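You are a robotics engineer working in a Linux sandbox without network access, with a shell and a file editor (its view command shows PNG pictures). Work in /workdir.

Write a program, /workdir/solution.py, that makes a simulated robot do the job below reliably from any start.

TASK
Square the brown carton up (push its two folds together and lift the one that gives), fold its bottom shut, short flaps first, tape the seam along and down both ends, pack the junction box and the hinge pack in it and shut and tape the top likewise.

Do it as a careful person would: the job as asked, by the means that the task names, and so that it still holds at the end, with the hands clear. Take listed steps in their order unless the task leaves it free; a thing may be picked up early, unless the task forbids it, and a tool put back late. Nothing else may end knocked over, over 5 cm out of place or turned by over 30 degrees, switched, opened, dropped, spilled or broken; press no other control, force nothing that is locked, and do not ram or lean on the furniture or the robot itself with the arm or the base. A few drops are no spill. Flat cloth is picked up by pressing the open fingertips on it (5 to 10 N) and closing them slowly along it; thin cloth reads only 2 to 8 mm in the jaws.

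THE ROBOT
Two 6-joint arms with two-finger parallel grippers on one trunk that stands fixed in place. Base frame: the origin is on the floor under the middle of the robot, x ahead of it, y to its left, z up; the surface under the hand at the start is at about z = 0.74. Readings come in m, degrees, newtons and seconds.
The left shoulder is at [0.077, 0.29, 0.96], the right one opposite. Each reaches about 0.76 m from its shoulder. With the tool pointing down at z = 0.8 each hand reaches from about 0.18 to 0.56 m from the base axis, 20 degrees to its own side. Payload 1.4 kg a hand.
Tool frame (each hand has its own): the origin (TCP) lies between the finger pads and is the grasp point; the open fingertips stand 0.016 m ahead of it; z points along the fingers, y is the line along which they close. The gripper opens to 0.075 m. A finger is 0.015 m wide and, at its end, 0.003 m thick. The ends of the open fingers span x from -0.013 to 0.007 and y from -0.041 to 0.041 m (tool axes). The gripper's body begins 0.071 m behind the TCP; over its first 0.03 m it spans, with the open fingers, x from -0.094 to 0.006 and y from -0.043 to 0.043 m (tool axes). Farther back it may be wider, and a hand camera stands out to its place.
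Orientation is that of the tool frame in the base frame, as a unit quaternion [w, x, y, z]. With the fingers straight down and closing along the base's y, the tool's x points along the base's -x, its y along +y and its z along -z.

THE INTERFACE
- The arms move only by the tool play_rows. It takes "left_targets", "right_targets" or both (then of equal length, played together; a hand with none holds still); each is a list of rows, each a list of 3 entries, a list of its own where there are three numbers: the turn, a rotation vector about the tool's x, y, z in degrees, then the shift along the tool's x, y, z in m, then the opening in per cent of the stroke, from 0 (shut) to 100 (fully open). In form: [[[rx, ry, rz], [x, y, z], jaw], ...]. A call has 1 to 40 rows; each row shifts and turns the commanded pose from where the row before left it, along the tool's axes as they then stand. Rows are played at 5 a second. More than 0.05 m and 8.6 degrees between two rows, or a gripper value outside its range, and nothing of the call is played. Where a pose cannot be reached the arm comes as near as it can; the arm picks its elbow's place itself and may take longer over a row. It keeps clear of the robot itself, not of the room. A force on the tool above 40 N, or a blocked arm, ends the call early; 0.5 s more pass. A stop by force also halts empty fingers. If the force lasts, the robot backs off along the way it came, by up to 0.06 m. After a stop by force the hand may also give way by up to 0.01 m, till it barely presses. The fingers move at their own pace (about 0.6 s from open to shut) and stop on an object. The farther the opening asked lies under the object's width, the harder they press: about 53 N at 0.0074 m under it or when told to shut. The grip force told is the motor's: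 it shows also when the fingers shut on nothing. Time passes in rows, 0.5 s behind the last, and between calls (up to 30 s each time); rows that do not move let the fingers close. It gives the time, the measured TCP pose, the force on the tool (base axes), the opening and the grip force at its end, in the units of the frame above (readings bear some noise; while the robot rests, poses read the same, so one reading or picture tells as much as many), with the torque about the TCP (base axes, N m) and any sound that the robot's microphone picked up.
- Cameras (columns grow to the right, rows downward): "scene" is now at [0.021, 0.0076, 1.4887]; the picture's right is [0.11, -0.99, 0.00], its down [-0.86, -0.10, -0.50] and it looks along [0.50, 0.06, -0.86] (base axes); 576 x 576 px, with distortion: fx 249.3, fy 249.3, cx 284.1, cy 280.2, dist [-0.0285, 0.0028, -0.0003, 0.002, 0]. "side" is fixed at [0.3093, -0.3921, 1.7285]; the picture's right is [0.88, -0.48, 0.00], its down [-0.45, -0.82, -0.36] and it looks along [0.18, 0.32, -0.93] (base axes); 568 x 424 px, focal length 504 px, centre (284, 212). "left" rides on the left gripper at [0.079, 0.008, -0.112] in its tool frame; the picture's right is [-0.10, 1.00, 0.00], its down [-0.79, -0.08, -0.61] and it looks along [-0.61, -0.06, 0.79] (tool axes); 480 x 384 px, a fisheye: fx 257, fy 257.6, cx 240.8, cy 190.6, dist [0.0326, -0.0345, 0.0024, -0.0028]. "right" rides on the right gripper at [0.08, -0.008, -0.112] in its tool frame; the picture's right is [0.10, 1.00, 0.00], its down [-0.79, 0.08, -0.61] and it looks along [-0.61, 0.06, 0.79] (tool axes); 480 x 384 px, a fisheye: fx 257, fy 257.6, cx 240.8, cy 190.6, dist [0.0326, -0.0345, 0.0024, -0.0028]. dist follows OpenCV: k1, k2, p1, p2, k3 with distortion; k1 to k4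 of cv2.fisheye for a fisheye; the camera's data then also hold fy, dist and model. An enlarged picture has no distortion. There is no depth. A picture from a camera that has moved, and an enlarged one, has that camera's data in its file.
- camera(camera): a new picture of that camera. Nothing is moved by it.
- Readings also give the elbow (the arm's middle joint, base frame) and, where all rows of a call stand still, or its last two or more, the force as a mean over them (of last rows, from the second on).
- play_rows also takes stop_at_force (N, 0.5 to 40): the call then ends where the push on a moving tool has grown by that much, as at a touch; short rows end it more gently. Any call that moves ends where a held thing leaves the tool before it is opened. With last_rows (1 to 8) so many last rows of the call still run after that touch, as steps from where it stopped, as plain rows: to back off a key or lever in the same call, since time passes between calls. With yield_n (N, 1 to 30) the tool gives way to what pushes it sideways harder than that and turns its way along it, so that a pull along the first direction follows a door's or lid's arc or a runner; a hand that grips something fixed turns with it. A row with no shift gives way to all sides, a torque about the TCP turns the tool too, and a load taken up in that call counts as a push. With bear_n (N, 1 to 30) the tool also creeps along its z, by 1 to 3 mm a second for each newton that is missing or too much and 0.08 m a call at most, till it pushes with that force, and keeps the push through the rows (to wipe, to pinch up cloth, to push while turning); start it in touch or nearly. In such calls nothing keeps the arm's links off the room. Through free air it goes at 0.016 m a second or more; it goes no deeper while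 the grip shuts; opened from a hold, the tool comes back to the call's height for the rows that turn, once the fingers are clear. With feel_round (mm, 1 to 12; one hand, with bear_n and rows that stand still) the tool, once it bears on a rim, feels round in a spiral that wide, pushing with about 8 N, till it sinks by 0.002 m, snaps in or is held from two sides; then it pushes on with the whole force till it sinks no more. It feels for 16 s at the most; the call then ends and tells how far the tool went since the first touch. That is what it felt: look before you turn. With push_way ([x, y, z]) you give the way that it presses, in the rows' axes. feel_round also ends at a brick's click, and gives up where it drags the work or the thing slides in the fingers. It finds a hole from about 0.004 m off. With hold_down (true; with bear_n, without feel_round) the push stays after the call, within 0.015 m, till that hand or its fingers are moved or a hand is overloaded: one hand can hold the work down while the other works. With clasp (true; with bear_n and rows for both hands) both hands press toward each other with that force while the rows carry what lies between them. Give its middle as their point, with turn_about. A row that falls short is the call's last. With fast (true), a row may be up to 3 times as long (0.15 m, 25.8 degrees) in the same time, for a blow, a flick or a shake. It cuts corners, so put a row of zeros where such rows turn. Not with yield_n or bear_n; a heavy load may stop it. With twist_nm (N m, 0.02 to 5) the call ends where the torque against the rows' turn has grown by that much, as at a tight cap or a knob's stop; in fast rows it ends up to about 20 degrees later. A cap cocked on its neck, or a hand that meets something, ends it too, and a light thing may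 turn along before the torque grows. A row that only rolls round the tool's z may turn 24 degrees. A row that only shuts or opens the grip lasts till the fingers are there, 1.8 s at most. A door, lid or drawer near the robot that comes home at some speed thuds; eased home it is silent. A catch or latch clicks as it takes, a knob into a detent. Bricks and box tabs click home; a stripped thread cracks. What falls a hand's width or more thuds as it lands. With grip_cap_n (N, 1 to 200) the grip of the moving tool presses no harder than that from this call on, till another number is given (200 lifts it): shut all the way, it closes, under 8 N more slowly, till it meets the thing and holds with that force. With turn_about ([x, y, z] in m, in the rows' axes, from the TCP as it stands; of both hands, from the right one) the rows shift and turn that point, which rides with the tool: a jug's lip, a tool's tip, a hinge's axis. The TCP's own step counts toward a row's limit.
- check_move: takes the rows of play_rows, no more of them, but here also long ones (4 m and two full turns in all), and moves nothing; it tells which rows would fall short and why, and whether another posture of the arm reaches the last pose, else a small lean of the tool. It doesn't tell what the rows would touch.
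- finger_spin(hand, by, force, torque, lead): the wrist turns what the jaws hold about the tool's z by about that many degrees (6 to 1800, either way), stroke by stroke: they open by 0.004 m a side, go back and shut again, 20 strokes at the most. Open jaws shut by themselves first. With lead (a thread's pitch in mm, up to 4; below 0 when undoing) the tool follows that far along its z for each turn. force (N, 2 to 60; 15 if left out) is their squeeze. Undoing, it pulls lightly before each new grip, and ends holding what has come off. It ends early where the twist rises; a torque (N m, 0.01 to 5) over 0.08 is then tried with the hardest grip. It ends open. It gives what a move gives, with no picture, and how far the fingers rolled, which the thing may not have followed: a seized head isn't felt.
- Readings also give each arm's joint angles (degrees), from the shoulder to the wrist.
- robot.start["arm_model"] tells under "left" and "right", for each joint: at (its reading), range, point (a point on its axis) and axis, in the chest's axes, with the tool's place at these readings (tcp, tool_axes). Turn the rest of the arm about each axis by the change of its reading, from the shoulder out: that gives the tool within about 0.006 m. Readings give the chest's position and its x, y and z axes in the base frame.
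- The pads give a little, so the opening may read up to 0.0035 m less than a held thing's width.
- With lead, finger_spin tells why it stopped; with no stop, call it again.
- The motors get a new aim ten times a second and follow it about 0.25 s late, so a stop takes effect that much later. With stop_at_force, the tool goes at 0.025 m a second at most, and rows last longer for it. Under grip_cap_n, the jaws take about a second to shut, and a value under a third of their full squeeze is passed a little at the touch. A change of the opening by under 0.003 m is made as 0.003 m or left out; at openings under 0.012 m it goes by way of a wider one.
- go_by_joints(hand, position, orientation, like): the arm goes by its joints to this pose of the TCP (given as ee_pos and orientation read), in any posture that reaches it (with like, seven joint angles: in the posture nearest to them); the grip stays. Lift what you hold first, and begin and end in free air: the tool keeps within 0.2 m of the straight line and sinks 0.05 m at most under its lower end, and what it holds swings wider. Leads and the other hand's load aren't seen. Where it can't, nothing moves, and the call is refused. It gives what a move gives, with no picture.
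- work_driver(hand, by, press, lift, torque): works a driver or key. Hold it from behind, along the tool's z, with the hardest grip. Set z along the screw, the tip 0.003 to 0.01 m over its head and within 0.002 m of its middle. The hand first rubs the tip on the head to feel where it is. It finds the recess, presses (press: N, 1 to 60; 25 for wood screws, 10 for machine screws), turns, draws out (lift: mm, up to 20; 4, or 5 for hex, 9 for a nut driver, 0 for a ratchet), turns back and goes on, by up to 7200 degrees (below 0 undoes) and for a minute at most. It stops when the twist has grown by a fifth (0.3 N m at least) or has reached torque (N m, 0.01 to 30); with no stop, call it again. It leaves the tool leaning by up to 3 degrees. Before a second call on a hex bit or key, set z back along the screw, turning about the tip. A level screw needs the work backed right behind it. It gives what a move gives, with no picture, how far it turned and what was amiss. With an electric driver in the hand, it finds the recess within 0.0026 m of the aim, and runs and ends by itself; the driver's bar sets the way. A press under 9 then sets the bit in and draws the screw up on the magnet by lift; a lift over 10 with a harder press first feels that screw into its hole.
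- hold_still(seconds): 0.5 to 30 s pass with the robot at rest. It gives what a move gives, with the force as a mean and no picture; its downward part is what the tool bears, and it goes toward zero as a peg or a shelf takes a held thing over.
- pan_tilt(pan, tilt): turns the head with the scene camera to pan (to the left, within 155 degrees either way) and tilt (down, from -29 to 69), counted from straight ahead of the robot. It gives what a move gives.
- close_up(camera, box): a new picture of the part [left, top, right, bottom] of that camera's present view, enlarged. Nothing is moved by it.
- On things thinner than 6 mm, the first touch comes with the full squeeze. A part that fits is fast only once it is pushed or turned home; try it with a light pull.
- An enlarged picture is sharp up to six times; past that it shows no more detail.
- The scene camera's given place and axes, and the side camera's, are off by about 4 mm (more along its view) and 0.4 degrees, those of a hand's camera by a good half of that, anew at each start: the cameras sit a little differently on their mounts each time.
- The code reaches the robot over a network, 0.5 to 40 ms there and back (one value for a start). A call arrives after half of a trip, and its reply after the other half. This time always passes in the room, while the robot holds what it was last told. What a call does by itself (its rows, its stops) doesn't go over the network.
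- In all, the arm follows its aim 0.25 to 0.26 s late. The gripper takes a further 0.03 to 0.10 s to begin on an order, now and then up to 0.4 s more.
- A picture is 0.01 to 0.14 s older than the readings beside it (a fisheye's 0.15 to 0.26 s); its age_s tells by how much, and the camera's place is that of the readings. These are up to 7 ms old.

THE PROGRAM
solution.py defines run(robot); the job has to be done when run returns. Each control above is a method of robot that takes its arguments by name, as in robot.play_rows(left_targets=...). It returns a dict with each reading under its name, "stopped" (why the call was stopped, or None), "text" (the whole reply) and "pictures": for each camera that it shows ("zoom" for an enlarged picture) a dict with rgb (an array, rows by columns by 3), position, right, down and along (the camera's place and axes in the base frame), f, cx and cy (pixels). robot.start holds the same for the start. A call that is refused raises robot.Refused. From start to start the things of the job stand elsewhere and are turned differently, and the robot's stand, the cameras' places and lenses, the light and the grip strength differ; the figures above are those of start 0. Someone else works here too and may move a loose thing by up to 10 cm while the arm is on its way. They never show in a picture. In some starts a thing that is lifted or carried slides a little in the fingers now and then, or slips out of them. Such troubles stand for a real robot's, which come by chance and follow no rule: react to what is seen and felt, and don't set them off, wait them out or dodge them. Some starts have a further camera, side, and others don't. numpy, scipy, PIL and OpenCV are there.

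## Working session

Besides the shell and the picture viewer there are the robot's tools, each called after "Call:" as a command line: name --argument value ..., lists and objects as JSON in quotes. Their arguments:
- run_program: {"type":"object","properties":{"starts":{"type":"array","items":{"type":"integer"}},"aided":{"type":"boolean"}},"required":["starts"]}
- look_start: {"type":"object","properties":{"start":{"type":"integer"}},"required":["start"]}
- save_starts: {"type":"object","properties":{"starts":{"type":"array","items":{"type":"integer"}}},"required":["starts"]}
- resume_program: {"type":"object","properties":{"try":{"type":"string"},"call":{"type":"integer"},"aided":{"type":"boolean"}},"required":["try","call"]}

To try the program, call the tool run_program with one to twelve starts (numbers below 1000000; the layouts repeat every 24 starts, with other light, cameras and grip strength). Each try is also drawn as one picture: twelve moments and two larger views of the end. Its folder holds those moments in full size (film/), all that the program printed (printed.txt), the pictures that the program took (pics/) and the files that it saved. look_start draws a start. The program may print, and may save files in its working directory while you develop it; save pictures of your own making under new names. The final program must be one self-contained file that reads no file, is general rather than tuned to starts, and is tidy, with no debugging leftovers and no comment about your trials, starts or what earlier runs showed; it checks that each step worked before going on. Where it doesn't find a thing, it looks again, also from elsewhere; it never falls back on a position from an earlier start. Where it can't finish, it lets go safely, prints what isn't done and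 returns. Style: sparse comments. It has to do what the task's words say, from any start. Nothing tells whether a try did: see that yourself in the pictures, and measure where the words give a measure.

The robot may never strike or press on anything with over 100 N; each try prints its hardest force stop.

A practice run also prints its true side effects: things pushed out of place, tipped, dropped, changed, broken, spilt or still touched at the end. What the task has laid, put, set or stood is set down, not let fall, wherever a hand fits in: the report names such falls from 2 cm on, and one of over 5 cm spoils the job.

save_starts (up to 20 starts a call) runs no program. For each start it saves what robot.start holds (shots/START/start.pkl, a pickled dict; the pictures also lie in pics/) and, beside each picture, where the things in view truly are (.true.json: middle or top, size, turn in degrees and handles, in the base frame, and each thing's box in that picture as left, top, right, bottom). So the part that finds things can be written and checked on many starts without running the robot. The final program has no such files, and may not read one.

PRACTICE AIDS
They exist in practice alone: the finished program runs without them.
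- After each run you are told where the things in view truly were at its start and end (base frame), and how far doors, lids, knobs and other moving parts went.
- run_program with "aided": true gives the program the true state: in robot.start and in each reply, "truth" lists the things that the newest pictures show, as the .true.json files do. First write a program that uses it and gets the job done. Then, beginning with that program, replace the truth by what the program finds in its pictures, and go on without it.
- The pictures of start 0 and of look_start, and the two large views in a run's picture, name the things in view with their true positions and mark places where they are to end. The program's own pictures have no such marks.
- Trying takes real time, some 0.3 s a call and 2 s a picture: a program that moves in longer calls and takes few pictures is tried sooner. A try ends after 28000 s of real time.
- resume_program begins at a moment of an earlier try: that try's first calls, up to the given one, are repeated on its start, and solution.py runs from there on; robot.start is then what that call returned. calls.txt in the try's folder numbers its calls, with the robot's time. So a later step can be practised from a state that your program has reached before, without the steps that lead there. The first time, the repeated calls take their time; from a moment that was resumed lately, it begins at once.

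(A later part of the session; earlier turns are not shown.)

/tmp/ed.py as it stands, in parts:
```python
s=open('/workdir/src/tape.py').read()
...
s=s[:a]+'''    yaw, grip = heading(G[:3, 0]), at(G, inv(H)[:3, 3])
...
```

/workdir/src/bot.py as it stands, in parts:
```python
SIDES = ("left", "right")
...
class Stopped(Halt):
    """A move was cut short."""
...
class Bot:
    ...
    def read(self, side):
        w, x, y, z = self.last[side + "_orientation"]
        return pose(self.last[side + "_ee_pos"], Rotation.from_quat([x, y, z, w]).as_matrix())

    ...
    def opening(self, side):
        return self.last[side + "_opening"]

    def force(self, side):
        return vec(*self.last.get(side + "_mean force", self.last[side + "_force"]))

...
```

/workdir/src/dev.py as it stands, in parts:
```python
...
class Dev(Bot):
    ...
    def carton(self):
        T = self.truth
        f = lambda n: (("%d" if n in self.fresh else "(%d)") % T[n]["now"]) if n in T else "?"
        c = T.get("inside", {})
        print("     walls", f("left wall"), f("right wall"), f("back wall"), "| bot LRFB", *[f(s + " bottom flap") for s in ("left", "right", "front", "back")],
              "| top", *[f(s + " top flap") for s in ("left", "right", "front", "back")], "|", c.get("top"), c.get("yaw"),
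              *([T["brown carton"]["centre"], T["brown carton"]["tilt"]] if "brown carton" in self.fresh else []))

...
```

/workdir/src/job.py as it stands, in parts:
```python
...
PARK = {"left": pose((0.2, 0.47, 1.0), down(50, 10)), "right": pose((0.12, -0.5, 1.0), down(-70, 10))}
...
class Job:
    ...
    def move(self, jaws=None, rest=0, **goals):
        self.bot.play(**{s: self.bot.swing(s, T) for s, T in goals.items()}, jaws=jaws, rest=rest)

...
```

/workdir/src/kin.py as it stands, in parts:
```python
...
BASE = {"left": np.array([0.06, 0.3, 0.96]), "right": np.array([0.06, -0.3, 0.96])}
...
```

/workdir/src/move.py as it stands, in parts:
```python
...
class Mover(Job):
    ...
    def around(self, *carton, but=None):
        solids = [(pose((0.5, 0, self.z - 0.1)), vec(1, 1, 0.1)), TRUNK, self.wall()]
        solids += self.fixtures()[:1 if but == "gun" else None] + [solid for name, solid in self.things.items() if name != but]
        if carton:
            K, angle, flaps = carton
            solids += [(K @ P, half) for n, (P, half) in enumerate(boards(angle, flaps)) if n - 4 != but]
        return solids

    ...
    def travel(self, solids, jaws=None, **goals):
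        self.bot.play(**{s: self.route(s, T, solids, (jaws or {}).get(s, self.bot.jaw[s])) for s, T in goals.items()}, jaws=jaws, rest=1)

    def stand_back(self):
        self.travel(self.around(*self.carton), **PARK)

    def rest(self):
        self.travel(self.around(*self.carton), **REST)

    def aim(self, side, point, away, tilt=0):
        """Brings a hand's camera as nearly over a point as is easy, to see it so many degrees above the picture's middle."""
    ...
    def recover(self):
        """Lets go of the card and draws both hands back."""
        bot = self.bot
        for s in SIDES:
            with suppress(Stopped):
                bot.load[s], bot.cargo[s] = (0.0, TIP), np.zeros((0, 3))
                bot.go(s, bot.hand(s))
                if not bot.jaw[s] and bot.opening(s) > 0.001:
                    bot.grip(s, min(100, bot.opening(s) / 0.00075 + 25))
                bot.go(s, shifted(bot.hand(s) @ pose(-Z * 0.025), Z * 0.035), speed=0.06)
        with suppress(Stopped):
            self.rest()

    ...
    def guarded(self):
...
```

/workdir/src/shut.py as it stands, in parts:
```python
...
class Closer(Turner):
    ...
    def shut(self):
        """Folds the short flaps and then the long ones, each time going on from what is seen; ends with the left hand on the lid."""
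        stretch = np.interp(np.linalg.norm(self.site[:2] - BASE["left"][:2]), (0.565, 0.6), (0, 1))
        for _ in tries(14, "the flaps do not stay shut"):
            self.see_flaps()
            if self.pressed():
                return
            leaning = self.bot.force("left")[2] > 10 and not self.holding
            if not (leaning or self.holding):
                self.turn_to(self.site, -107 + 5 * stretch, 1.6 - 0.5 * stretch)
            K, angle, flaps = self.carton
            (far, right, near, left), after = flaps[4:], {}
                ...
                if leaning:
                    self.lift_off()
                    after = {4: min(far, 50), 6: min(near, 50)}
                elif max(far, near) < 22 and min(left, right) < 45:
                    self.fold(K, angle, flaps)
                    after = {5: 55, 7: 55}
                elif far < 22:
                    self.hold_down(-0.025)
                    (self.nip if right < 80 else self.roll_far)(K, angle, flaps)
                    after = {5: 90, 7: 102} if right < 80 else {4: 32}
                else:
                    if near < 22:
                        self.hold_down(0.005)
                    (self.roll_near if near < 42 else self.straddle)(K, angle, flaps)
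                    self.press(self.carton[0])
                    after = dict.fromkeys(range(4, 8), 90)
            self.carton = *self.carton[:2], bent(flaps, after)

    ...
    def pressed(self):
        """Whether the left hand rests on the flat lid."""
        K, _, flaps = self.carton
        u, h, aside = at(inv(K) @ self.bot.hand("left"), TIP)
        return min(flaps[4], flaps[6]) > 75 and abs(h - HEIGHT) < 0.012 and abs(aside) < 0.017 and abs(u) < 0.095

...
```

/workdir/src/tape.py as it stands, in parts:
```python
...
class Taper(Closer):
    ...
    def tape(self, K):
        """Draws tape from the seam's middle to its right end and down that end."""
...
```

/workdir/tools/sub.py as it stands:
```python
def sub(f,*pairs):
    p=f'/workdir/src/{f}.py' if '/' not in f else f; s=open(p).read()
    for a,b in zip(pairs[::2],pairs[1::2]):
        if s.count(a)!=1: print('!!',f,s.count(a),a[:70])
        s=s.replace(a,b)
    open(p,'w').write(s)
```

View /workdir/v/a.png

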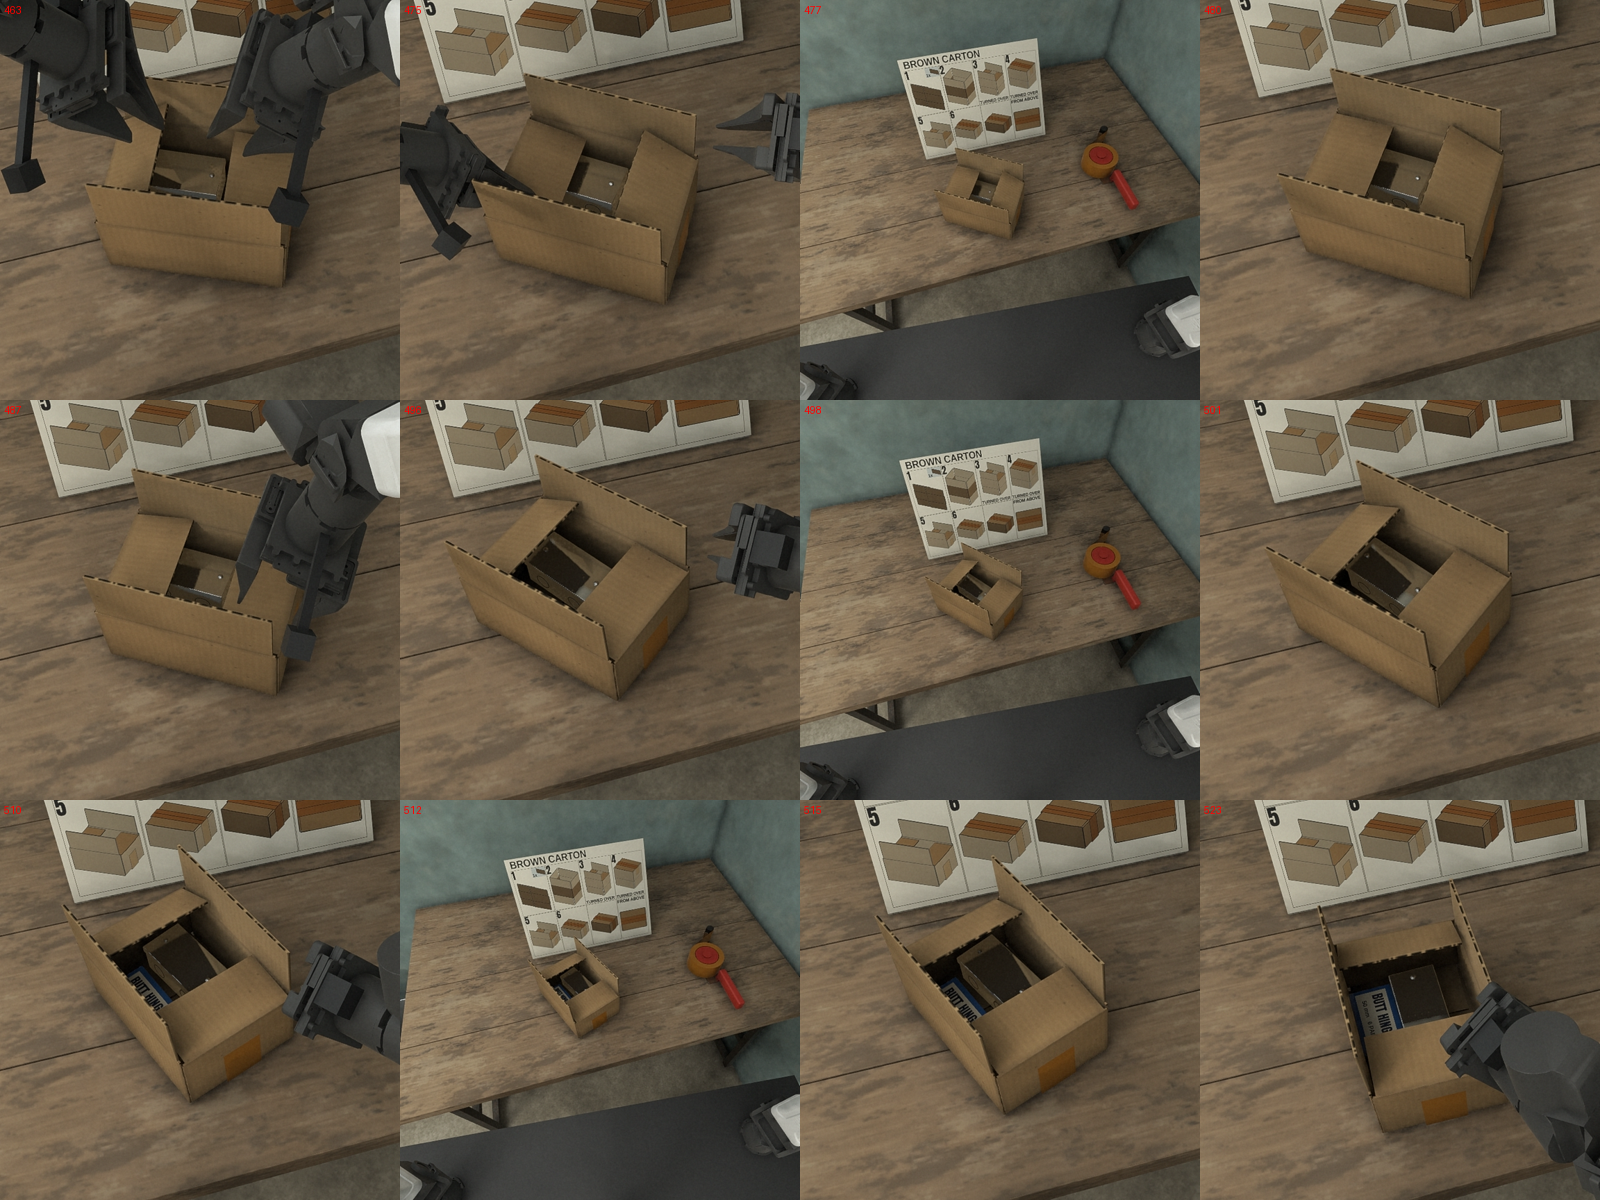

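```bash
cd /workdir && ls runs/*/out.txt 2>/dev/null | wc -l; python3 - <<'E'
import glob,re
n=0
for f in sorted(glob.glob('/workdir/runs/1[3-6]*/out.txt')):
    t=open(f).read()
    ev=re.findall(r'(released|flaps \[[^\]]*\]|nipped|\broll \S+)',t)
    for i,e in enumerate(ev):
        if e=='released':
            seq=[]
            for x in ev[i+1:]:
                if x=='released':break
                seq.append(x)
            acts=[s for s in seq if not s.startswith('flaps')]
            n+=1
            if acts and acts[0]!='nipped': print(f.split('/')[-2],[re.sub(r'\s+',' ',s) for s in seq[:7]])
print(n)
E
cat src/tape.py | sed -n 150,243p
```

```text
311
161_start223 ['flaps [-24. 84. 0. 54.]', 'roll 0.8', 'flaps [ 3. 78. -3. 81.]', 'flaps [ 3. 75. -3. 81.]', 'nipped', 'flaps [ 3. 90. -3. 81.]', 'roll 0.97']
70
            if self.taped(0.005, 0.09) > 0.85 and done:
                return

    def seal(self):
        self.tape_half()
        self.turn(self.spot, 180, 1.5)
        self.tape_half()
        self.restore_gun()

    def lower_gun(self, way):
        bot = self.bot
        self.H, bot.load["right"], bot.cargo["right"] = None, (1.0, ORIGIN), np.zeros((0, 3))
        bot.grip("right", 0, grip_cap_n=20)
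        bot.play(right=way[::-1], rest=1); gst(bot, "laid")
        bot.load["right"] = 0.0, TIP
        bot.grip("right", 70, grip_cap_n=200)
        back = way[0] @ pose(-Z * 0.05 * abs(way[0][2, 1]))
        bot.go("right", back, shifted(back, Z * 0.08))

    def find_roller(self, K, u, axle):
        """Where the roller stands on the lid, by its black round end; None if that does not show."""
        cam = self.zoom(at(K, (u, HEIGHT, 0.01)), 0.2); gd(self, cam, K, u)
        across, along = np.mgrid[-55:56, -45:46]
        lid = at(K, np.dstack([along, 0 * along, across + 12]) / 1000 + (u, HEIGHT, 0))
        radius, quarter = np.hypot(across, along), (along <= 0) & (across >= 0)
        outside, inside = (quarter & (abs(radius - r) < 1.6) for r in (14.5, 10.5))
        match = cv2.filter2D(np.log(sample(cam, lid)[0][..., 0] + 10.0), -1, outside / outside.sum() - inside / inside.sum(), borderType=cv2.BORDER_REPLICATE)
        ray = lid.reshape(-1, 3)[match.argmax()] - cam["position"]; self.match = match.max()
        return cam["position"] + ray * (1 + 0.012 / ray[2]) + axle * 0.0215 if match.max() > 0.45 else None

    def grip_handle(self, T, force, width=0.022):
        self.bot.go("right", T, speed=0.05)
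        self.bot.grip("right", 0, grip_cap_n=force); st("handle", "right")
        if not -0.007 < self.bot.opening("right") - width < 0.01:
            raise Stopped("the handle is not in the hand")

    def shift_gun(self, G, back):
        """Carries the gun toward its place or, if it can only be laid on its back, to where it can be turned over."""
        bot, solids = self.bot, [*self.around(*self.carton, but="gun"), (TRUNK[0], TRUNK[1] + (0.02, 0.05, 0.05))]
        _, grip, place = max((self.gun_berth(G, *rolls, solids) for rolls in GUN_LAYS), key=lambda one: one[0])
        grip = shifted(grip, -X * back)
        start, end, on_edge = G @ grip, place @ grip, abs(grip[2, 1]); print("shift", _.round(2), grip[:3, 2].round(2), place[:3, 3], heading(place[:3, 0]).round())
        self.travel(self.around(*self.carton), dict(right=80 + 19 * on_edge), right=start @ pose(-Z * 0.055))
        cam = self.glance("right")
        aside = max(np.arange(-0.02, 0.021, 0.002), key=lambda d: covered(cam, [at(G, HANDLE) + d * start[:3, 1]], cam["red"]) - 5e3 * abs(d)); print("aside", round(aside * 1000))
        start = start @ pose(Y * aside)
        self.grip_handle(start, 200, 0.022 + 0.012 * on_edge)
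        self.burden(inv(grip))
        bot.go("right", shifted(start, Z * 0.025), speed=0.05); gst(bot, "up")
        self.carry_gun(shifted(end, Z * 0.025)); gst(bot, "there")
        self.lower_gun([end, shifted(end, Z * 0.012)])

    def restore_gun(self):
        """Brings a gun that has slipped back to its place, right side up."""
        missed = 0
        for _ in tries(12, "the tape gun cannot be put back"):
            self.travel(self.around(*self.carton), right=PARK["right"])
            G = self.gun(); print("restore", G[:3, 3], Rotation.from_matrix(G[:3, :3]).as_euler("ZYX", True).round())
            if abs(at(G - self.gun_place, GUN_SKIN)).max() < 0.04:
                return
            back, missed = 0.012 * (missed % 3), missed + 1
            with self.guarded():
                if G[2, 2] < -0.97 and ease("right", gun_way(G), self.around(*self.carton, but="gun")[1:], 0.06).min() > 0.2:
                    self.take_gun()
                    self.lay_gun()
                else:
                    self.shift_gun(G, back)
                missed = 0

    def carry_gun(self, T):
        """Moves the gun low over the bench."""
        bot, path = self.bot, self.route("right", T, self.around(*self.carton, but="gun")[1:], 0)
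        bot.play(right=[shifted(P, Z * max(0, self.z + 0.016 - at(P, bot.cargo["right"])[:, 2].min())) for P in path], rest=1)

    def gun_berth(self, G, roll, twist, solids):
        """The best grip on the handle and place for laying the gun down at this roll, the hand rolled by twist, and their score."""
        posture, spots, turns = resting([0, 0, 0, 0, roll], 0), grid(self.z)[120:440:24, 40:560:32].reshape(-1, 3), range(0, 360, 20)
        places = np.array([pose(p, rot(Z, turn)) for p in spots for turn in turns]) @ posture
        if roll < 90:
            places[0] = pose((*self.gun_place[:2, 3], self.z), self.gun_place[:3, :3]) @ posture
            worth = 1 - abs(twist) / 400 - np.linalg.norm(places - places[0], axis=(1, 2)) / (1 + abs(twist) / 20)
        else:
            worth = np.min([ease("right", places @ inv(posture) @ T, solids[1:], 0.06) for T in gun_way(posture)[::17]], 0).clip(max=0.7)
        points = carried(places, GUN_HULL)
        x, y, _ = np.moveaxis(at(inv(self.bench), points), -1, 0)
        worth += 20 * np.min([x - 0.02, y + 1.1, distance(points, solids[1:]) - 0.03, 0 * x], (0, 2)) - np.linalg.norm(places - G, axis=(1, 2)) / 10
        holds = [pose(X * along, rot(X, twist - roll)) @ pose(Z * (0.003 if twist else -0.003)) for along in (0.025, 0)]
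        grips = np.array([hold @ pose(R=down(flip, lean)) for hold in holds for flip in (0, 180) for lean in range(-30, 61, 10)])
        head = [(pose(p), vec(*half)) for p, half in GUN_PARTS[1:]]
        serve = lambda P: np.min([room(grips, head, 0.06), *(ease("right", shifted(P, Z * h) @ grips, solids, 0.06) for h in (0, 0.05))], 0)
        best = (np.argsort(-worth.reshape(len(spots), -1), 0)[:12 if twist else 4] * len(turns) + np.arange(len(turns))).ravel()
        score = 3 * np.minimum([serve(places[n]) for n in best], serve(G).clip(max=0.5)) + worth[best, None] + grips[:, 0, 3]
        n, grip = np.unravel_index(score.argmax(), score.shape); print("berth", roll, score.max().round(2), serve(G)[grip].round(2), serve(places[best[n]])[grip].round(2), best[n], grip)
        return score.max(), grips[grip], places[best[n]]
```

```bash
cd /workdir && sed -n 1,150p src/tape.py; cat src/goods.py
```

```text
FLEX, GUN_HOLD = 0.09, pose(R=rot(Y, -53)) @ pose((0.018, 0, 0.005))
GUN_HULL = np.array([p + corner * half for p, half in GUN_PARTS for corner in CUBE])
GUN_LAYS = (0, 0), (180, 0), (-20, 70), (20, -70)


def gun_way(G, H=GUN_HOLD):
    """The hand's poses as the gun, loosely held, is reared on its nose till it sits in the hand at H."""
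    yaw, grip = heading(G[:3, 0]), at(G, inv(H)[:3, 3])
    nose = pose(G[:3, 3], rot(Z, yaw)) @ pose(NOSE)
    reared = lambda pitch: at(nose @ pose(R=rot(Y, pitch)) @ inv(nose), grip)
    if G[2, 2] < 0:
        return np.array([pose(reared(pitch), down(yaw + 180, 27, yaw)) for pitch in np.linspace(0, 26, 18)])
    first = max(range(0, 45, 5), key=lambda lean: min(ik("right", pose(grip + Z * h, down(yaw, lean)))[1] for h in (0, 0.08)) - lean / 4)
    lean = lambda pitch, top: np.interp(pitch, (0, 52), (first, 180 + heading(H[0, ::2]) - top))
    ways = np.array([[pose(reared(pitch), down(yaw, lean(pitch, top))) for pitch in np.linspace(0, top, 18)] for top in range(52, 76, 3)])
    return ways[ik("right", ways[:, 9:])[1].min(1).clip(max=3).argmax()]


class Taper(Closer):
    """Works the tape gun."""

    H = None

    def take_gun(self):
        bot = self.bot
        self.travel(self.around(*self.carton), right=PARK["right"])
        G = self.gun()
        if clearance("right", gun_way(G), [self.wall()], 0.06, bot.cargo["right"]).min() < 0.01:
            raise Stopped("the gun lies too near the wall")
        self.travel(self.around(*self.carton), dict(right=80), right=shifted(gun_way(G)[0], Z * 0.05))
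        cam = self.glance("right")
        butt = np.minimum(HANDLE, (-0.01, 1, 1))
        _, x = climb(lambda x: covered(cam, [at(G, butt + (*x, 0))], 2 * cam["red"] - 1) + 1e4 * -x[0], np.zeros(2), 0.008)
        self.astray = G[:3, :2] @ x; print("astray", (x * 1000).round())
        if cv2.mean(cam["red"], cover(cam, [at(G, butt) + self.astray]))[0] < 0.6 or np.linalg.norm(x) > 0.03:
            raise Stopped("the gun has been moved")
        way = gun_way(shifted(G, self.astray)); print("gun", ik("right", np.array(way))[1].min().round())
        self.grip_handle(way[0], 15)
        bot.load["right"] = 2.2, ORIGIN
        for part, cap in ((way[:3], 15), (way[3:11], 5.5), (way[11:], 13)):
            bot.play(right=part, grip_cap_n=cap)
        cam = self.glance("right")
        if cv2.mean(cam["red"], cover(cam, [at(bot.hand("right") @ GUN_HOLD, CUBE * (0.012, 0.005, 0.01) + X * 0.035)]))[0] < 0.5:
            self.lower_gun(way)
            raise Stopped("the gun has not swung round")
        bot.grip("right", 0, grip_cap_n=200)
        self.H = self.burden(GUN_HOLD)
        bot.go("right", shifted(way[-1], Z * 0.025)); gst(bot, "lifted")

    def burden(self, H):
        self.bot.load["right"], self.bot.cargo["right"] = (3.3, at(H, GUN_MIDDLE)), at(H, GUN_HULL)
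        return H

    def check_hold(self):
        """If the gun has slid in the fingers, finds how it is held now and stops."""
        hand = self.bot.hand("right")
        cam = self.zoom(at(hand @ self.H, X * 0.06), 0.45)
        match = gun_match(cam, kinds(cam["rgb"], self.wood))
        slid = lambda x: pose(R=rot(Y, x[0])) @ self.H @ pose((x[1], 0, x[2]))
        score = lambda x: match(hand @ slid(x))[0] - 1e7 * x[2] ** 2
        _, x = max((climb(score, vec(turn, 0, 0), vec(6, 0.009, 0.009)) for turn in (0, 15, 30)), key=lambda fit: fit[0]); print("slid", (x * (1, 1000, 1000)).round(), round(match(hand @ slid(x))[1], 2))
        if match(hand @ slid(x))[1] > 0.5 and (x[0] > 14 or x[1] > 0.016):
            self.H = self.burden(slid(x.clip(0, (40, 0.035, 0))))
            raise Stopped("the gun has slid in the hand")

    def lay_gun(self):
        way = gun_way(shifted(self.gun_place, self.astray), self.H)
        self.carry_gun(shifted(way[-1], Z * 0.025))
        self.check_hold()
        self.bot.go("right", way[-1], speed=0.03, rest=1); gst(self.bot, "nose")
        self.lower_gun(way)
        self.G = self.gun_place

    def tape(self, K):
        """Draws tape from the seam's middle to its right end and down that end."""
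        bot, U, V, fix, bias = self.bot, K[:3, 0], K[:3, 2], np.zeros(3), np.zeros(3)
        place = lambda u, h: tip(at(K, (u, HEIGHT + h, 0)) + fix - bias, R, ROLLER) @ inv(self.H)
        off_shoulder = lambda T: np.linalg.norm(at(T, hull(0)[0]) - BASE["right"], axis=1).min()
        for skew in range(-5, 11, 3):
            R = rot(Z, heading(-U) + skew) @ rot(Y, 35) @ rot(X, 90)
            if off_shoulder(place(0.13, -0.055)) > 0.09:
                break
        print("skew", skew)

        def lead(u, h, way=ORIGIN, force=0.0, veer=0.0, left=None):
            roller = at(self.H, ROLLER)
            T = pressing("right", shifted(place(u, h), V * veer), way * force, roller)
            bot.play(left=left, right=bot.line("right", T, speed=0.06))
            error = at(bot.hand("right") + FLEX * (place(u, h) - T), roller) + bias - at(K, (u, HEIGHT + h, 0))
            seen = self.find_roller(K, u, R[:, 2]) if way[2] and u < 0.09 else None
            if seen is not None:
                news = (seen - at(K, (u, HEIGHT, 0)) - error) * (1, 1, 0) * (0.7 if veer else 1)
                bias[:], error = bias + news, error + news * bool(veer) / 2; print(f"<{news @ U * 1000:.0f},{news @ V * 1000:.0f}>", end="")
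            elif way[2] and u < 0 and not veer:
                raise Stopped("the roller is not over the seam")
            fix[:] = np.clip(fix - 0.45 * (error - way * (error @ way)), -0.04, 0.04); gs(bot, error @ K[:3, :3] * 1000)
            return error[2]

        def beside(margin):
            T = place(0.165, self.z + 0.04 - K[2, 3] - HEIGHT)
            brink = at(inv(self.bench) @ T @ self.H, GUN_MIDDLE)[0]
            return shifted(T, -V * np.clip(max(margin - brink, 0.11 - off_shoulder(T)), 0, 0.12))

        self.carry_gun(beside(0.17)); gst(bot, "beside")
        self.check_hold()
        bot.go("right", place(0.14, 0.04), place(-0.015, 0.04), rest=1); gst(bot, "over")
        lead(-0.01, 0.02)
        lead(-0.01, 0.012, -Z, 2)
        bot.go("right", place(-0.015, 0.018))
        lead(-0.015, 0.012, -Z, 3, -0.005)
        bias[2] = -np.median([lead(u, 0.012, -Z, 7, -0.01) for u in np.linspace(-0.015, 0.094, 9)])
        lead(0.095, 0.012, -Z)
        lead(0.126, 0.012, left=bot.line("left", pressing("left", self.lid_hold(shifted(K, -Z * bias[2]), 0, u=-0.025), -Z * 19)))
        rips = bot.rips
        for _ in range(3):
            lead(0.126, -0.024)
            lead(0.12, -0.024)
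            steps = [(-0.024, force) for force in (0, 1.5, 3, 4.5)] + [(-depth, 5) for depth in (0.018, 0.012, 0.01, 0.02, 0.03, 0.04, 0.048, 0.055)]
            if all(h + lead(0.116, h, -U, force) < -0.001 for h, force in steps) and bot.rips > rips + 1:
                break
            bot.go("right", place(0.13, -0.02), place(0.126, 0.012))
        lead(0.116, -0.056, -U)
        bot.go("right", place(0.135, -0.05), beside(0.05)); print("tab", bot.rips - rips)
        return bot.rips > rips + 1

    def recover(self):
        for _ in range(3):
            if self.H is not None and self.bot.opening("right") > 0.012:
                with suppress(Stopped):
                    self.bot.go("right", shifted(self.bot.hand("right"), Z * 0.06))
                    self.lay_gun()
        self.H = None
        super().recover()

    def tape_half(self):
        done = False
        for _ in tries(5, "the tape does not take"):
            self.shut()
            with self.guarded():
                self.take_gun()
                done |= self.tape(self.carton[0])
                self.lay_gun()
                self.lift_off()
            self.see()
            if self.G is not self.gun_place:
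                self.restore_gun()
                self.see()
            if self.taped(0.005, 0.09) > 0.85 and done:


def lowered(P):
    return [shifted(P, Z * h) for h in (0.04, 0.012, 0)]


class Packer(Mover):
    """Handles the things that go into the carton."""

    filled = 0.002

    def parking(self, name, zones):
        """The best place for a thing in the left hand's reach that leaves the zones free and room for the other, and by how much it beats the present one."""
        places, outlines, cost = self.places(name, zones)
        for other in self.things.keys() - {name}:
            later, _, price = self.places(other, zones)
            few = np.r_[0, np.argsort(price)[:300:2]]
            crowding = 2 * np.maximum([0.04 - distance(outlines, [(P, self.things[other][1] - X * 0.015)]).min(1) for P in later[few]], 0)
            cost += crowding[0] + (crowding + price[few, None]).min(0)
        return places[1 + cost[1:].argmin()], cost[0] - cost[1:].min()

    def draw(self, name):
        """Draws a thing that no grip serves along the bench under the pad of the upper finger, to where it is nearer or has more room."""
        bot, (P, half), solids, options = self.bot, self.things[name], self.around(*self.carton, but=name), []
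        home = {s: unit((BASE[s] - P[:3, 3]) * (1, 1, 0)) for s in SIDES}
        for s in SIDES:
            pulls = [rot(Z, turn) @ unit(home["left"] + 0.3 * home[s]) * length for turn in range(0, 360, 30) for length in (0.09, 0.06)]
            pull = pulls[self.faults(np.array([shifted(P, pull) for pull in pulls]), half, solids[4:] + self.block(0.045))[1].argmin()]
            for aside, lean, flip in product(range(-40, 41, 20), (30, 40, 50, 60), (1, -1)):
                back, gap = rot(Z, aside) @ home[s], min(0.045, (2 * half[2] - 0.009) / arc(1, lean)[1])
                p = P[:3, 3] + Z * half[2] + back * max(0, min(half[:2] / (abs(back @ P[:3, :2]) + 1e-9)) - arc(gap, lean)[0])
                pad, R = vec(0, -flip * gap / 2, 0.016), down(heading(-back) + flip * 90, lean, heading(-back))
                ends = np.array([tip(p + d, R, pad) for d in (Z * 0.035 + back * 0.012, ORIGIN, pull)])
                options.append((min(ease(s, ends, solids[1:] + self.block(), gap).min(), 0.5) - lean / 60 - abs(aside) / 200, s, pad, pull, ends))
        score, s, pad, pull, (over, on, end) = max(options, key=lambda option: option[0]); print("draw", s, round(score, 2), pull.round(3), on[:3, 2].round(2))
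        if score < -2.5:
            raise Halt(f"no hand gets at the {name}")
        self.travel(solids + [(P, half)], {s: abs(pad[1]) / 0.000375}, **{**REST, s: shifted(over, pull * self.upright())})
        bot.go(s, over, shifted(over, -Z * 0.03), shifted(on, Z * 0.005), shifted(on, -Z * 0.006), pressing(s, on, -Z * 4, pad), speed=0.04, rest=1); gt(name, s, pad)
        bot.go(s, *[pressing(s, T, unit(pull) * 2 - Z * 5, pad) for T in (on, end)], speed=0.05); gt(name, s, pad)
        bot.go(s, bot.hand(s), shifted(bot.hand(s), Z * 0.06))
        self.things[name] = shifted(P, pull * 0.9), half

    def slots(self, K, half, far):
        """Ways of a thing onto the carton's floor along its far or near wall, leaned to give the fingers room."""
        floor = pose(at(K, -Y * (CREASES[1] - BOARD / 2)), rot(Z, heading(K[:3, 0])))
        across = np.cross(K[:3, 3] - BASE["left"], Z)
        ends = [floor @ pose((u, far * (0.033 - half[1]), 0.003), rot(X, far * lean)) @ pose((0, far * half[1], half[2]))
                for u in (-0.03, -0.022) for lean in (12, 16, 20)]
        return [[blend(pose(at(floor, (-0.012, 0, 0.225)), rot(across, lean) @ Q[:3, :3]), Q, t) for t in (0, 0.5, 0.85, 1)]
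                for lean in (15, 30, 45) for Q in ends]

    def grasp(self, P, half, ways, solids):
        """The best grip across a thing's width for taking it from P along one of the ways."""
        options = [(along, lean, flip) for along in (0, -0.012, 0.012, -0.024) for lean in range(-24, 62, 6) for flip in (0, 180)]
        grips = np.array([pose(R=rot(Z, flip)) @ pose((along, 0, half[2] - 0.007 - abs(lean) / 8000), down(0, lean)) for along, lean, flip in options])
        alike = P, P @ pose(R=rot(Z, 180))
        take = np.min([[ease("left", shifted(Q, Z * h) @ grips, solids, 0.075) for Q in alike] for h in (0, 0.05)], 0)
        score = np.array([np.min([take.max(0), *(ease("left", Q @ grips, solids, 2 * half[1] + 0.008) for Q in way)], 0) for way in ways])
        way, grip = np.unravel_index(np.argmax(np.minimum(score, 0.7) - [abs(along) * 8 + abs(lean) / 500 for along, lean, _ in options]), score.shape); print("grasp", score[way, grip].round(2), way, options[grip])
        return score[way, grip], alike[take[:, grip].argmax()], grips[grip], ways[way]

    def carry(self, name, ways, snug=ORIGIN):
        """Takes a thing along one of the ways with the left hand and sets it down. False if no grip serves."""
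        bot, (P, half), solids = self.bot, self.things[name], self.around(*self.carton, but=name)
        score, P, grip, way = self.grasp(P, half, ways, solids)
        if score < 0.2:
            return False
        self.travel(solids + [(P, half)], dict(left=100), right=REST["right"], left=shifted(P, Z * 0.05) @ grip)
        cam = self.glance("left")
        if cv2.mean(cam["wood"], cover(cam, [at(P, CUBE[1::2] * half)]))[0] > 0.35:
            raise Stopped("the thing has been moved")
        bot.go("left", P @ grip, speed=0.07)
        bot.grip("left", 0, grip_cap_n=18); st("taken", "left")
        if abs(bot.opening("left") - 2 * half[1]) > 0.008:
            raise Stopped("the grip has missed")
        bot.load["left"], bot.cargo["left"] = (1.3, inv(grip)[:3, 3]), at(inv(grip), CUBE * half)
        try:
            self.set_down(name, grip, way, solids, snug)
        except Stopped:
            if not bot.jaw["left"] and bot.opening("left") > 0.02:
                self.set_down(name, grip, lowered(P), solids)
            raise
        return True

    def park(self, name, zones, anyway=False):
        for _ in range(6):
            self.travel(self.around(*self.carton), left=PARK["left"], right=REST["right"])
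            self.good(name)
            Q, gain = self.parking(name, zones)
            if gain < 0.015 and not anyway:
                return
            with self.guarded():
                if self.carry(name, [lowered(Q)]):
                    anyway = False
                else:
                    self.draw(name)

    def pack(self, name, far):
        """A thing counts as packed on two of three signs: it was let go inside, the carton looks fuller, it is gone from the bench."""
        for _ in tries(6, f"the {name} does not go into the carton"):
            self.travel(self.around(*self.carton), left=PARK["left"])
            K = self.see()[0]
            with self.guarded():
                if not self.carry(name, self.slots(K, self.good(name)[1], far), K[:3, :3] @ (-0.005, 0, -0.013 * far)):
                    self.park(name, self.block(0.045), anyway=True)
                    continue
            area = self.contents()
            self.stand_back()
            inside = lambda P, K=self.see()[0]: distance(P[:3, 3], [(K, vec(LONG, 1, SHORT) / 2)]) < 0
            score, P, _ = self.find_good(self.overview(-0.1), name); print("signs", inside(self.things[name][0]), round(score, 2), inside(P))
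            if sum((inside(self.things[name][0]), area > self.filled + 0.0008, score < 1.1 or inside(P))) > 1:
                self.filled = area
                del self.things[name]; gt(name)
                return

    def set_down(self, name, grip, way, solids, snug=ORIGIN):
        bot = self.bot
        bot.go("left", shifted(bot.hand("left"), Z * 0.035))
        self.travel(solids, left=way[0] @ grip)
        bot.go("left", *[Q @ grip for Q in way[1:-1]], speed=0.08)
        bot.go("left", *[shifted(way[-1], snug + Z * h) @ grip for h in (way[-2][2, 3] - way[-1][2, 3], 0)], speed=0.03); st("down", "left")
        if bot.opening("left") < 0.02:
            raise Stopped("the thing has left the hand")
        bot.load["left"], bot.cargo["left"] = (0.0, TIP), np.zeros((0, 3))
        self.things[name] = way[-1], self.things[name][1]
        bot.grip("left", min(100, (bot.opening("left") + 0.009) / 0.00075))
        bot.go("left", bot.cmd["left"] @ pose(-Z * 0.03), speed=0.04)
        bot.go("left", *[Q @ grip @ pose(-Z * 0.015) for Q in way[-3::-1]])

    def contents(self):
        """The area of what lies in the carton, as the left hand's camera sees it from above."""
        K = self.carton[0]
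        self.aim("left", K[:3, 3], 0.32)
        cam = self.glance("left"); cv2.imwrite(f"in{self.robot.n}.png", cam["rgb"][..., ::-1])
        floor = at(K, np.dstack(np.broadcast_arrays(np.linspace(-0.09, 0.09, 90), -0.008, np.linspace(-0.07, 0.07, 70)[:, None])))
        area = np.prod(sample(cam, floor, cam["grey"] + cam["blue"]), 0).sum() * 0.002 ** 2; print("contents", round(area, 4))
        return area

    def places(self, name, zones):
        """Places for a thing, the present one first, its outline at each, and what speaks against each."""
        P, half = self.things[name]
        spots = grid(self.z + half[2])[120:500:8, 680::8].reshape(-1, 3)
        places = np.array([P] + [pose(p, rot(Z, heading(p - BASE["left"]))) for p in spots])
        outlines, cost = self.faults(places, half, zones)
        return places, outlines, cost + 0.01 * np.linalg.norm((places - P)[:, :3, 3], axis=1)

    def faults(self, places, half, zones):
        """A thing's outlines at some places, and how much each lacks in reach and in distance from the bench's edges and the zones."""
        outlines = carried(places, np.r_[CUBE[::2], [Y, -Y]] * half * (1, 1, 0) - Z * half[2])
        x, y, _ = np.moveaxis(at(inv(self.bench), outlines), -1, 0)
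        far = np.linalg.norm((places[:, :3, 3] - BASE["left"])[:, :2], axis=1)
        lacks = [0.02 - np.minimum(x, -y).min(1), abs(far - 0.47) - 0.12,
                 0.025 - distance(outlines, zones).min(1), 0.04 - distance(outlines, [self.leaflet]).min(1)]
        return outlines, np.maximum(lacks, 0).T @ (4, 1, 1, 2) + 0.02 * abs(far - 0.45)
```

```bash
cd /workdir && python3 - <<'E'
exec(open('tools/sub.py').read())
sub('/workdir/src/move.py','''    def stand_back(self):
        self.travel(self.around(*self.carton), **PARK)
''','''    def stand_back(self):
        if any(map(self.bot.grips, SIDES)):
            raise Stopped("a hand is not free")
        for _ in range(2):
            with self.guarded():
                return self.travel(self.around(*self.carton), **PARK)
''','''                if not bot.jaw[s] and bot.opening(s) > 0.001:
''','''                if bot.grips(s):
''')
sub('/workdir/src/bot.py','''    def force(self, side):
''','''    def grips(self, side):
        return not self.jaw[side] and self.opening(side) > 0.001

    def force(self, side):
''')
sub('/workdir/src/shut.py','''        stretch = np.interp(np.linalg.norm(self.site[:2] - BASE["left"][:2]), (0.565, 0.6), (0, 1))
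''','''        stretch, nipped = np.interp(np.linalg.norm(self.site[:2] - BASE["left"][:2]), (0.565, 0.6), (0, 1)), False
''','''                    (self.nip if right < 80 else self.roll_far)(K, angle, flaps)
                    after = {5: 90, 7: 102} if right < 80 else {4: 32}
''','''                    springy, nipped = right < 80 or not nipped, True
                    (self.nip if springy else self.roll_far)(K, angle, flaps)
                    after = {5: 90, 7: 102} if springy else {4: 32}
''','''    def recover(self):
        self.holding = None
''','''    def stand_back(self):
        self.holding = None
        super().stand_back()

    def recover(self):
        self.holding = None
''')
sub('/workdir/src/tape.py','''done |= self.tape(self.carton[0])''','''done |= self.pressed() and self.tape(self.carton[0])''')
E
grep -n "stand_back\|self.see(\|self.good(\|self.gun(" src/*.py | grep -v dev.py; grep -h -o "pinch R: .*\|pinch L: .* R: .*" runs/16*/out.txt | grep -o "op [0-9.]*$" | sort | uniq -c; grep -h "held L" runs/16*/out.txt | grep -o "op [-0-9.]*" | sort | uniq -c; sed -n 185,215p src/dev.py
```

```text
src/goods.py:89:            self.good(name)
src/goods.py:103:            K = self.see()[0]
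src/goods.py:105:                if not self.carry(name, self.slots(K, self.good(name)[1], far), K[:3, :3] @ (-0.005, 0, -0.013 * far)):
src/goods.py:109:            self.stand_back()
src/goods.py:110:            inside = lambda P, K=self.see()[0]: distance(P[:3, 3], [(K, vec(LONG, 1, SHORT) / 2)]) < 0
src/job.py:156:            self.good(name)
src/job.py:157:        self.gun_place = self.gun()
src/job.py:216:            self.stand_back()
src/job.py:260:            K, angle, flaps = self.see()
src/main.py:17:        work.stand_back()
src/move.py:64:    def stand_back(self):
src/move.py:89:        self.stand_back()
src/shut.py:136:    def stand_back(self):
src/shut.py:138:        super().stand_back()
src/shut.py:184:        self.straddle(*self.see((K, angle, bent(flaps, {6: ROLLED}))))
src/square.py:67:            way = self.flat_way(self.see()[0])
src/square.py:72:            self.see()
src/square.py:151:            return self.see(self.carton, (K, before, flaps))[1]
src/square.py:156:                if self.see()[1] > 10:
src/tape.py:29:        G = self.gun()
src/tape.py:146:            self.see()
src/tape.py:149:                self.see()
src/tape.py:207:            G = self.gun(); print("restore", G[:3, 3], Rotation.from_matrix(G[:3, :3]).as_euler("ZYX", True).round())
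src/turn.py:112:            K, angle, flaps = self.see()
src/turn.py:153:            self.see(self.carton, lying)
src/turn.py:163:            self.see(self.carton, standing)
def begin(robot):
    if "RESUMES" in globals():
        globals()["RESUME"] = min(RESUMES, key=lambda e: np.linalg.norm(np.r_[robot.start["left_ee_pos"], robot.start["right_ee_pos"]] - e["r"]))
    b = Dev(robot)
    j = Aided(b)
    b.job = j
    if "RESUME" in globals():
        vars(j).update(RESUME["job"])
    def st(tag, *sides):
        if not b.truth: return print(f"[{b.robot.n}] {tag}", *[f"{b.opening(h) * 1000:.1f}" for h in sides])
        K, th, f = cartontruth(b)
        I = lambda v: ",".join(str(int(round(x))) for x in np.ravel(v))
        now = np.r_[K[:3, 3] * 1000, Rotation.from_matrix(K[:3, :3]).as_euler('ZYX', True), th]
        s = f"{b.robot.n} {tag}"
        if abs(now - getattr(b, "k0", 999)).max() > 2.5: s += f" K{I(now[:3])} ypr{I(now[3:6])} a{I(th)}"; b.k0 = now
        if abs(f - getattr(b, "f0", 999)).max() > 2.5: s += " f" + I(f); b.f0 = f
        for h in sides:
            s += f" {h[0].upper()}{I(at(inv(K) @ b.hand(h), TIP) * 1000)} F{I(b.force(h))} o{b.opening(h) * 1000:.0f}"
        print(s)
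    def snap(size=0.45, cam="side", P=None):
        b.zoom(cam if cam != "side" or "side" in robot.start["pictures"] else "scene", cartontruth(b)[0][:3, 3] if P is None else P, size)
    def gh(j):
        if not b.truth: return
        cams = [j.look(at(b.hand("right") @ j.H, GUN_MIDDLE), 0.45), j.glance("right")]
        D = inv(b.hand("right") @ j.H) @ guntruth(b)
        pickle.dump(dict(cams=[{k: v for k, v in c.items() if k not in ("shade", *TINTS)} for c in cams], woods=[j.wood, j.eyes["right"][1]], hand=b.hand("right"), H=j.H, G=guntruth(b), K=j.carton, T=j.truly()), open(f"gun{b.robot.n:04}.pkl", "wb"))
        print("inhand", ((at(D, ROLLER) - ROLLER) * 1000).round(), np.degrees(logm(D[:3, :3])).round())
    def gt(name, s=None, pad=None):
        if name not in b.truth: return
        t = b.truth[name]; I = lambda v: ",".join(str(int(round(x))) for x in np.ravel(v))
        print(b.robot.n, name, I(vec(*t["centre"]) * 1000) if s else I(at(inv(j.truly()[0]), t["centre"]) * 1000), t["yaw"], t["tilt"], *(["pad", I((at(b.hand(s), pad) - t["centre"]) * 1000), "F", I(b.force(s))] if s else []), "" if name in b.fresh else "stale")
```

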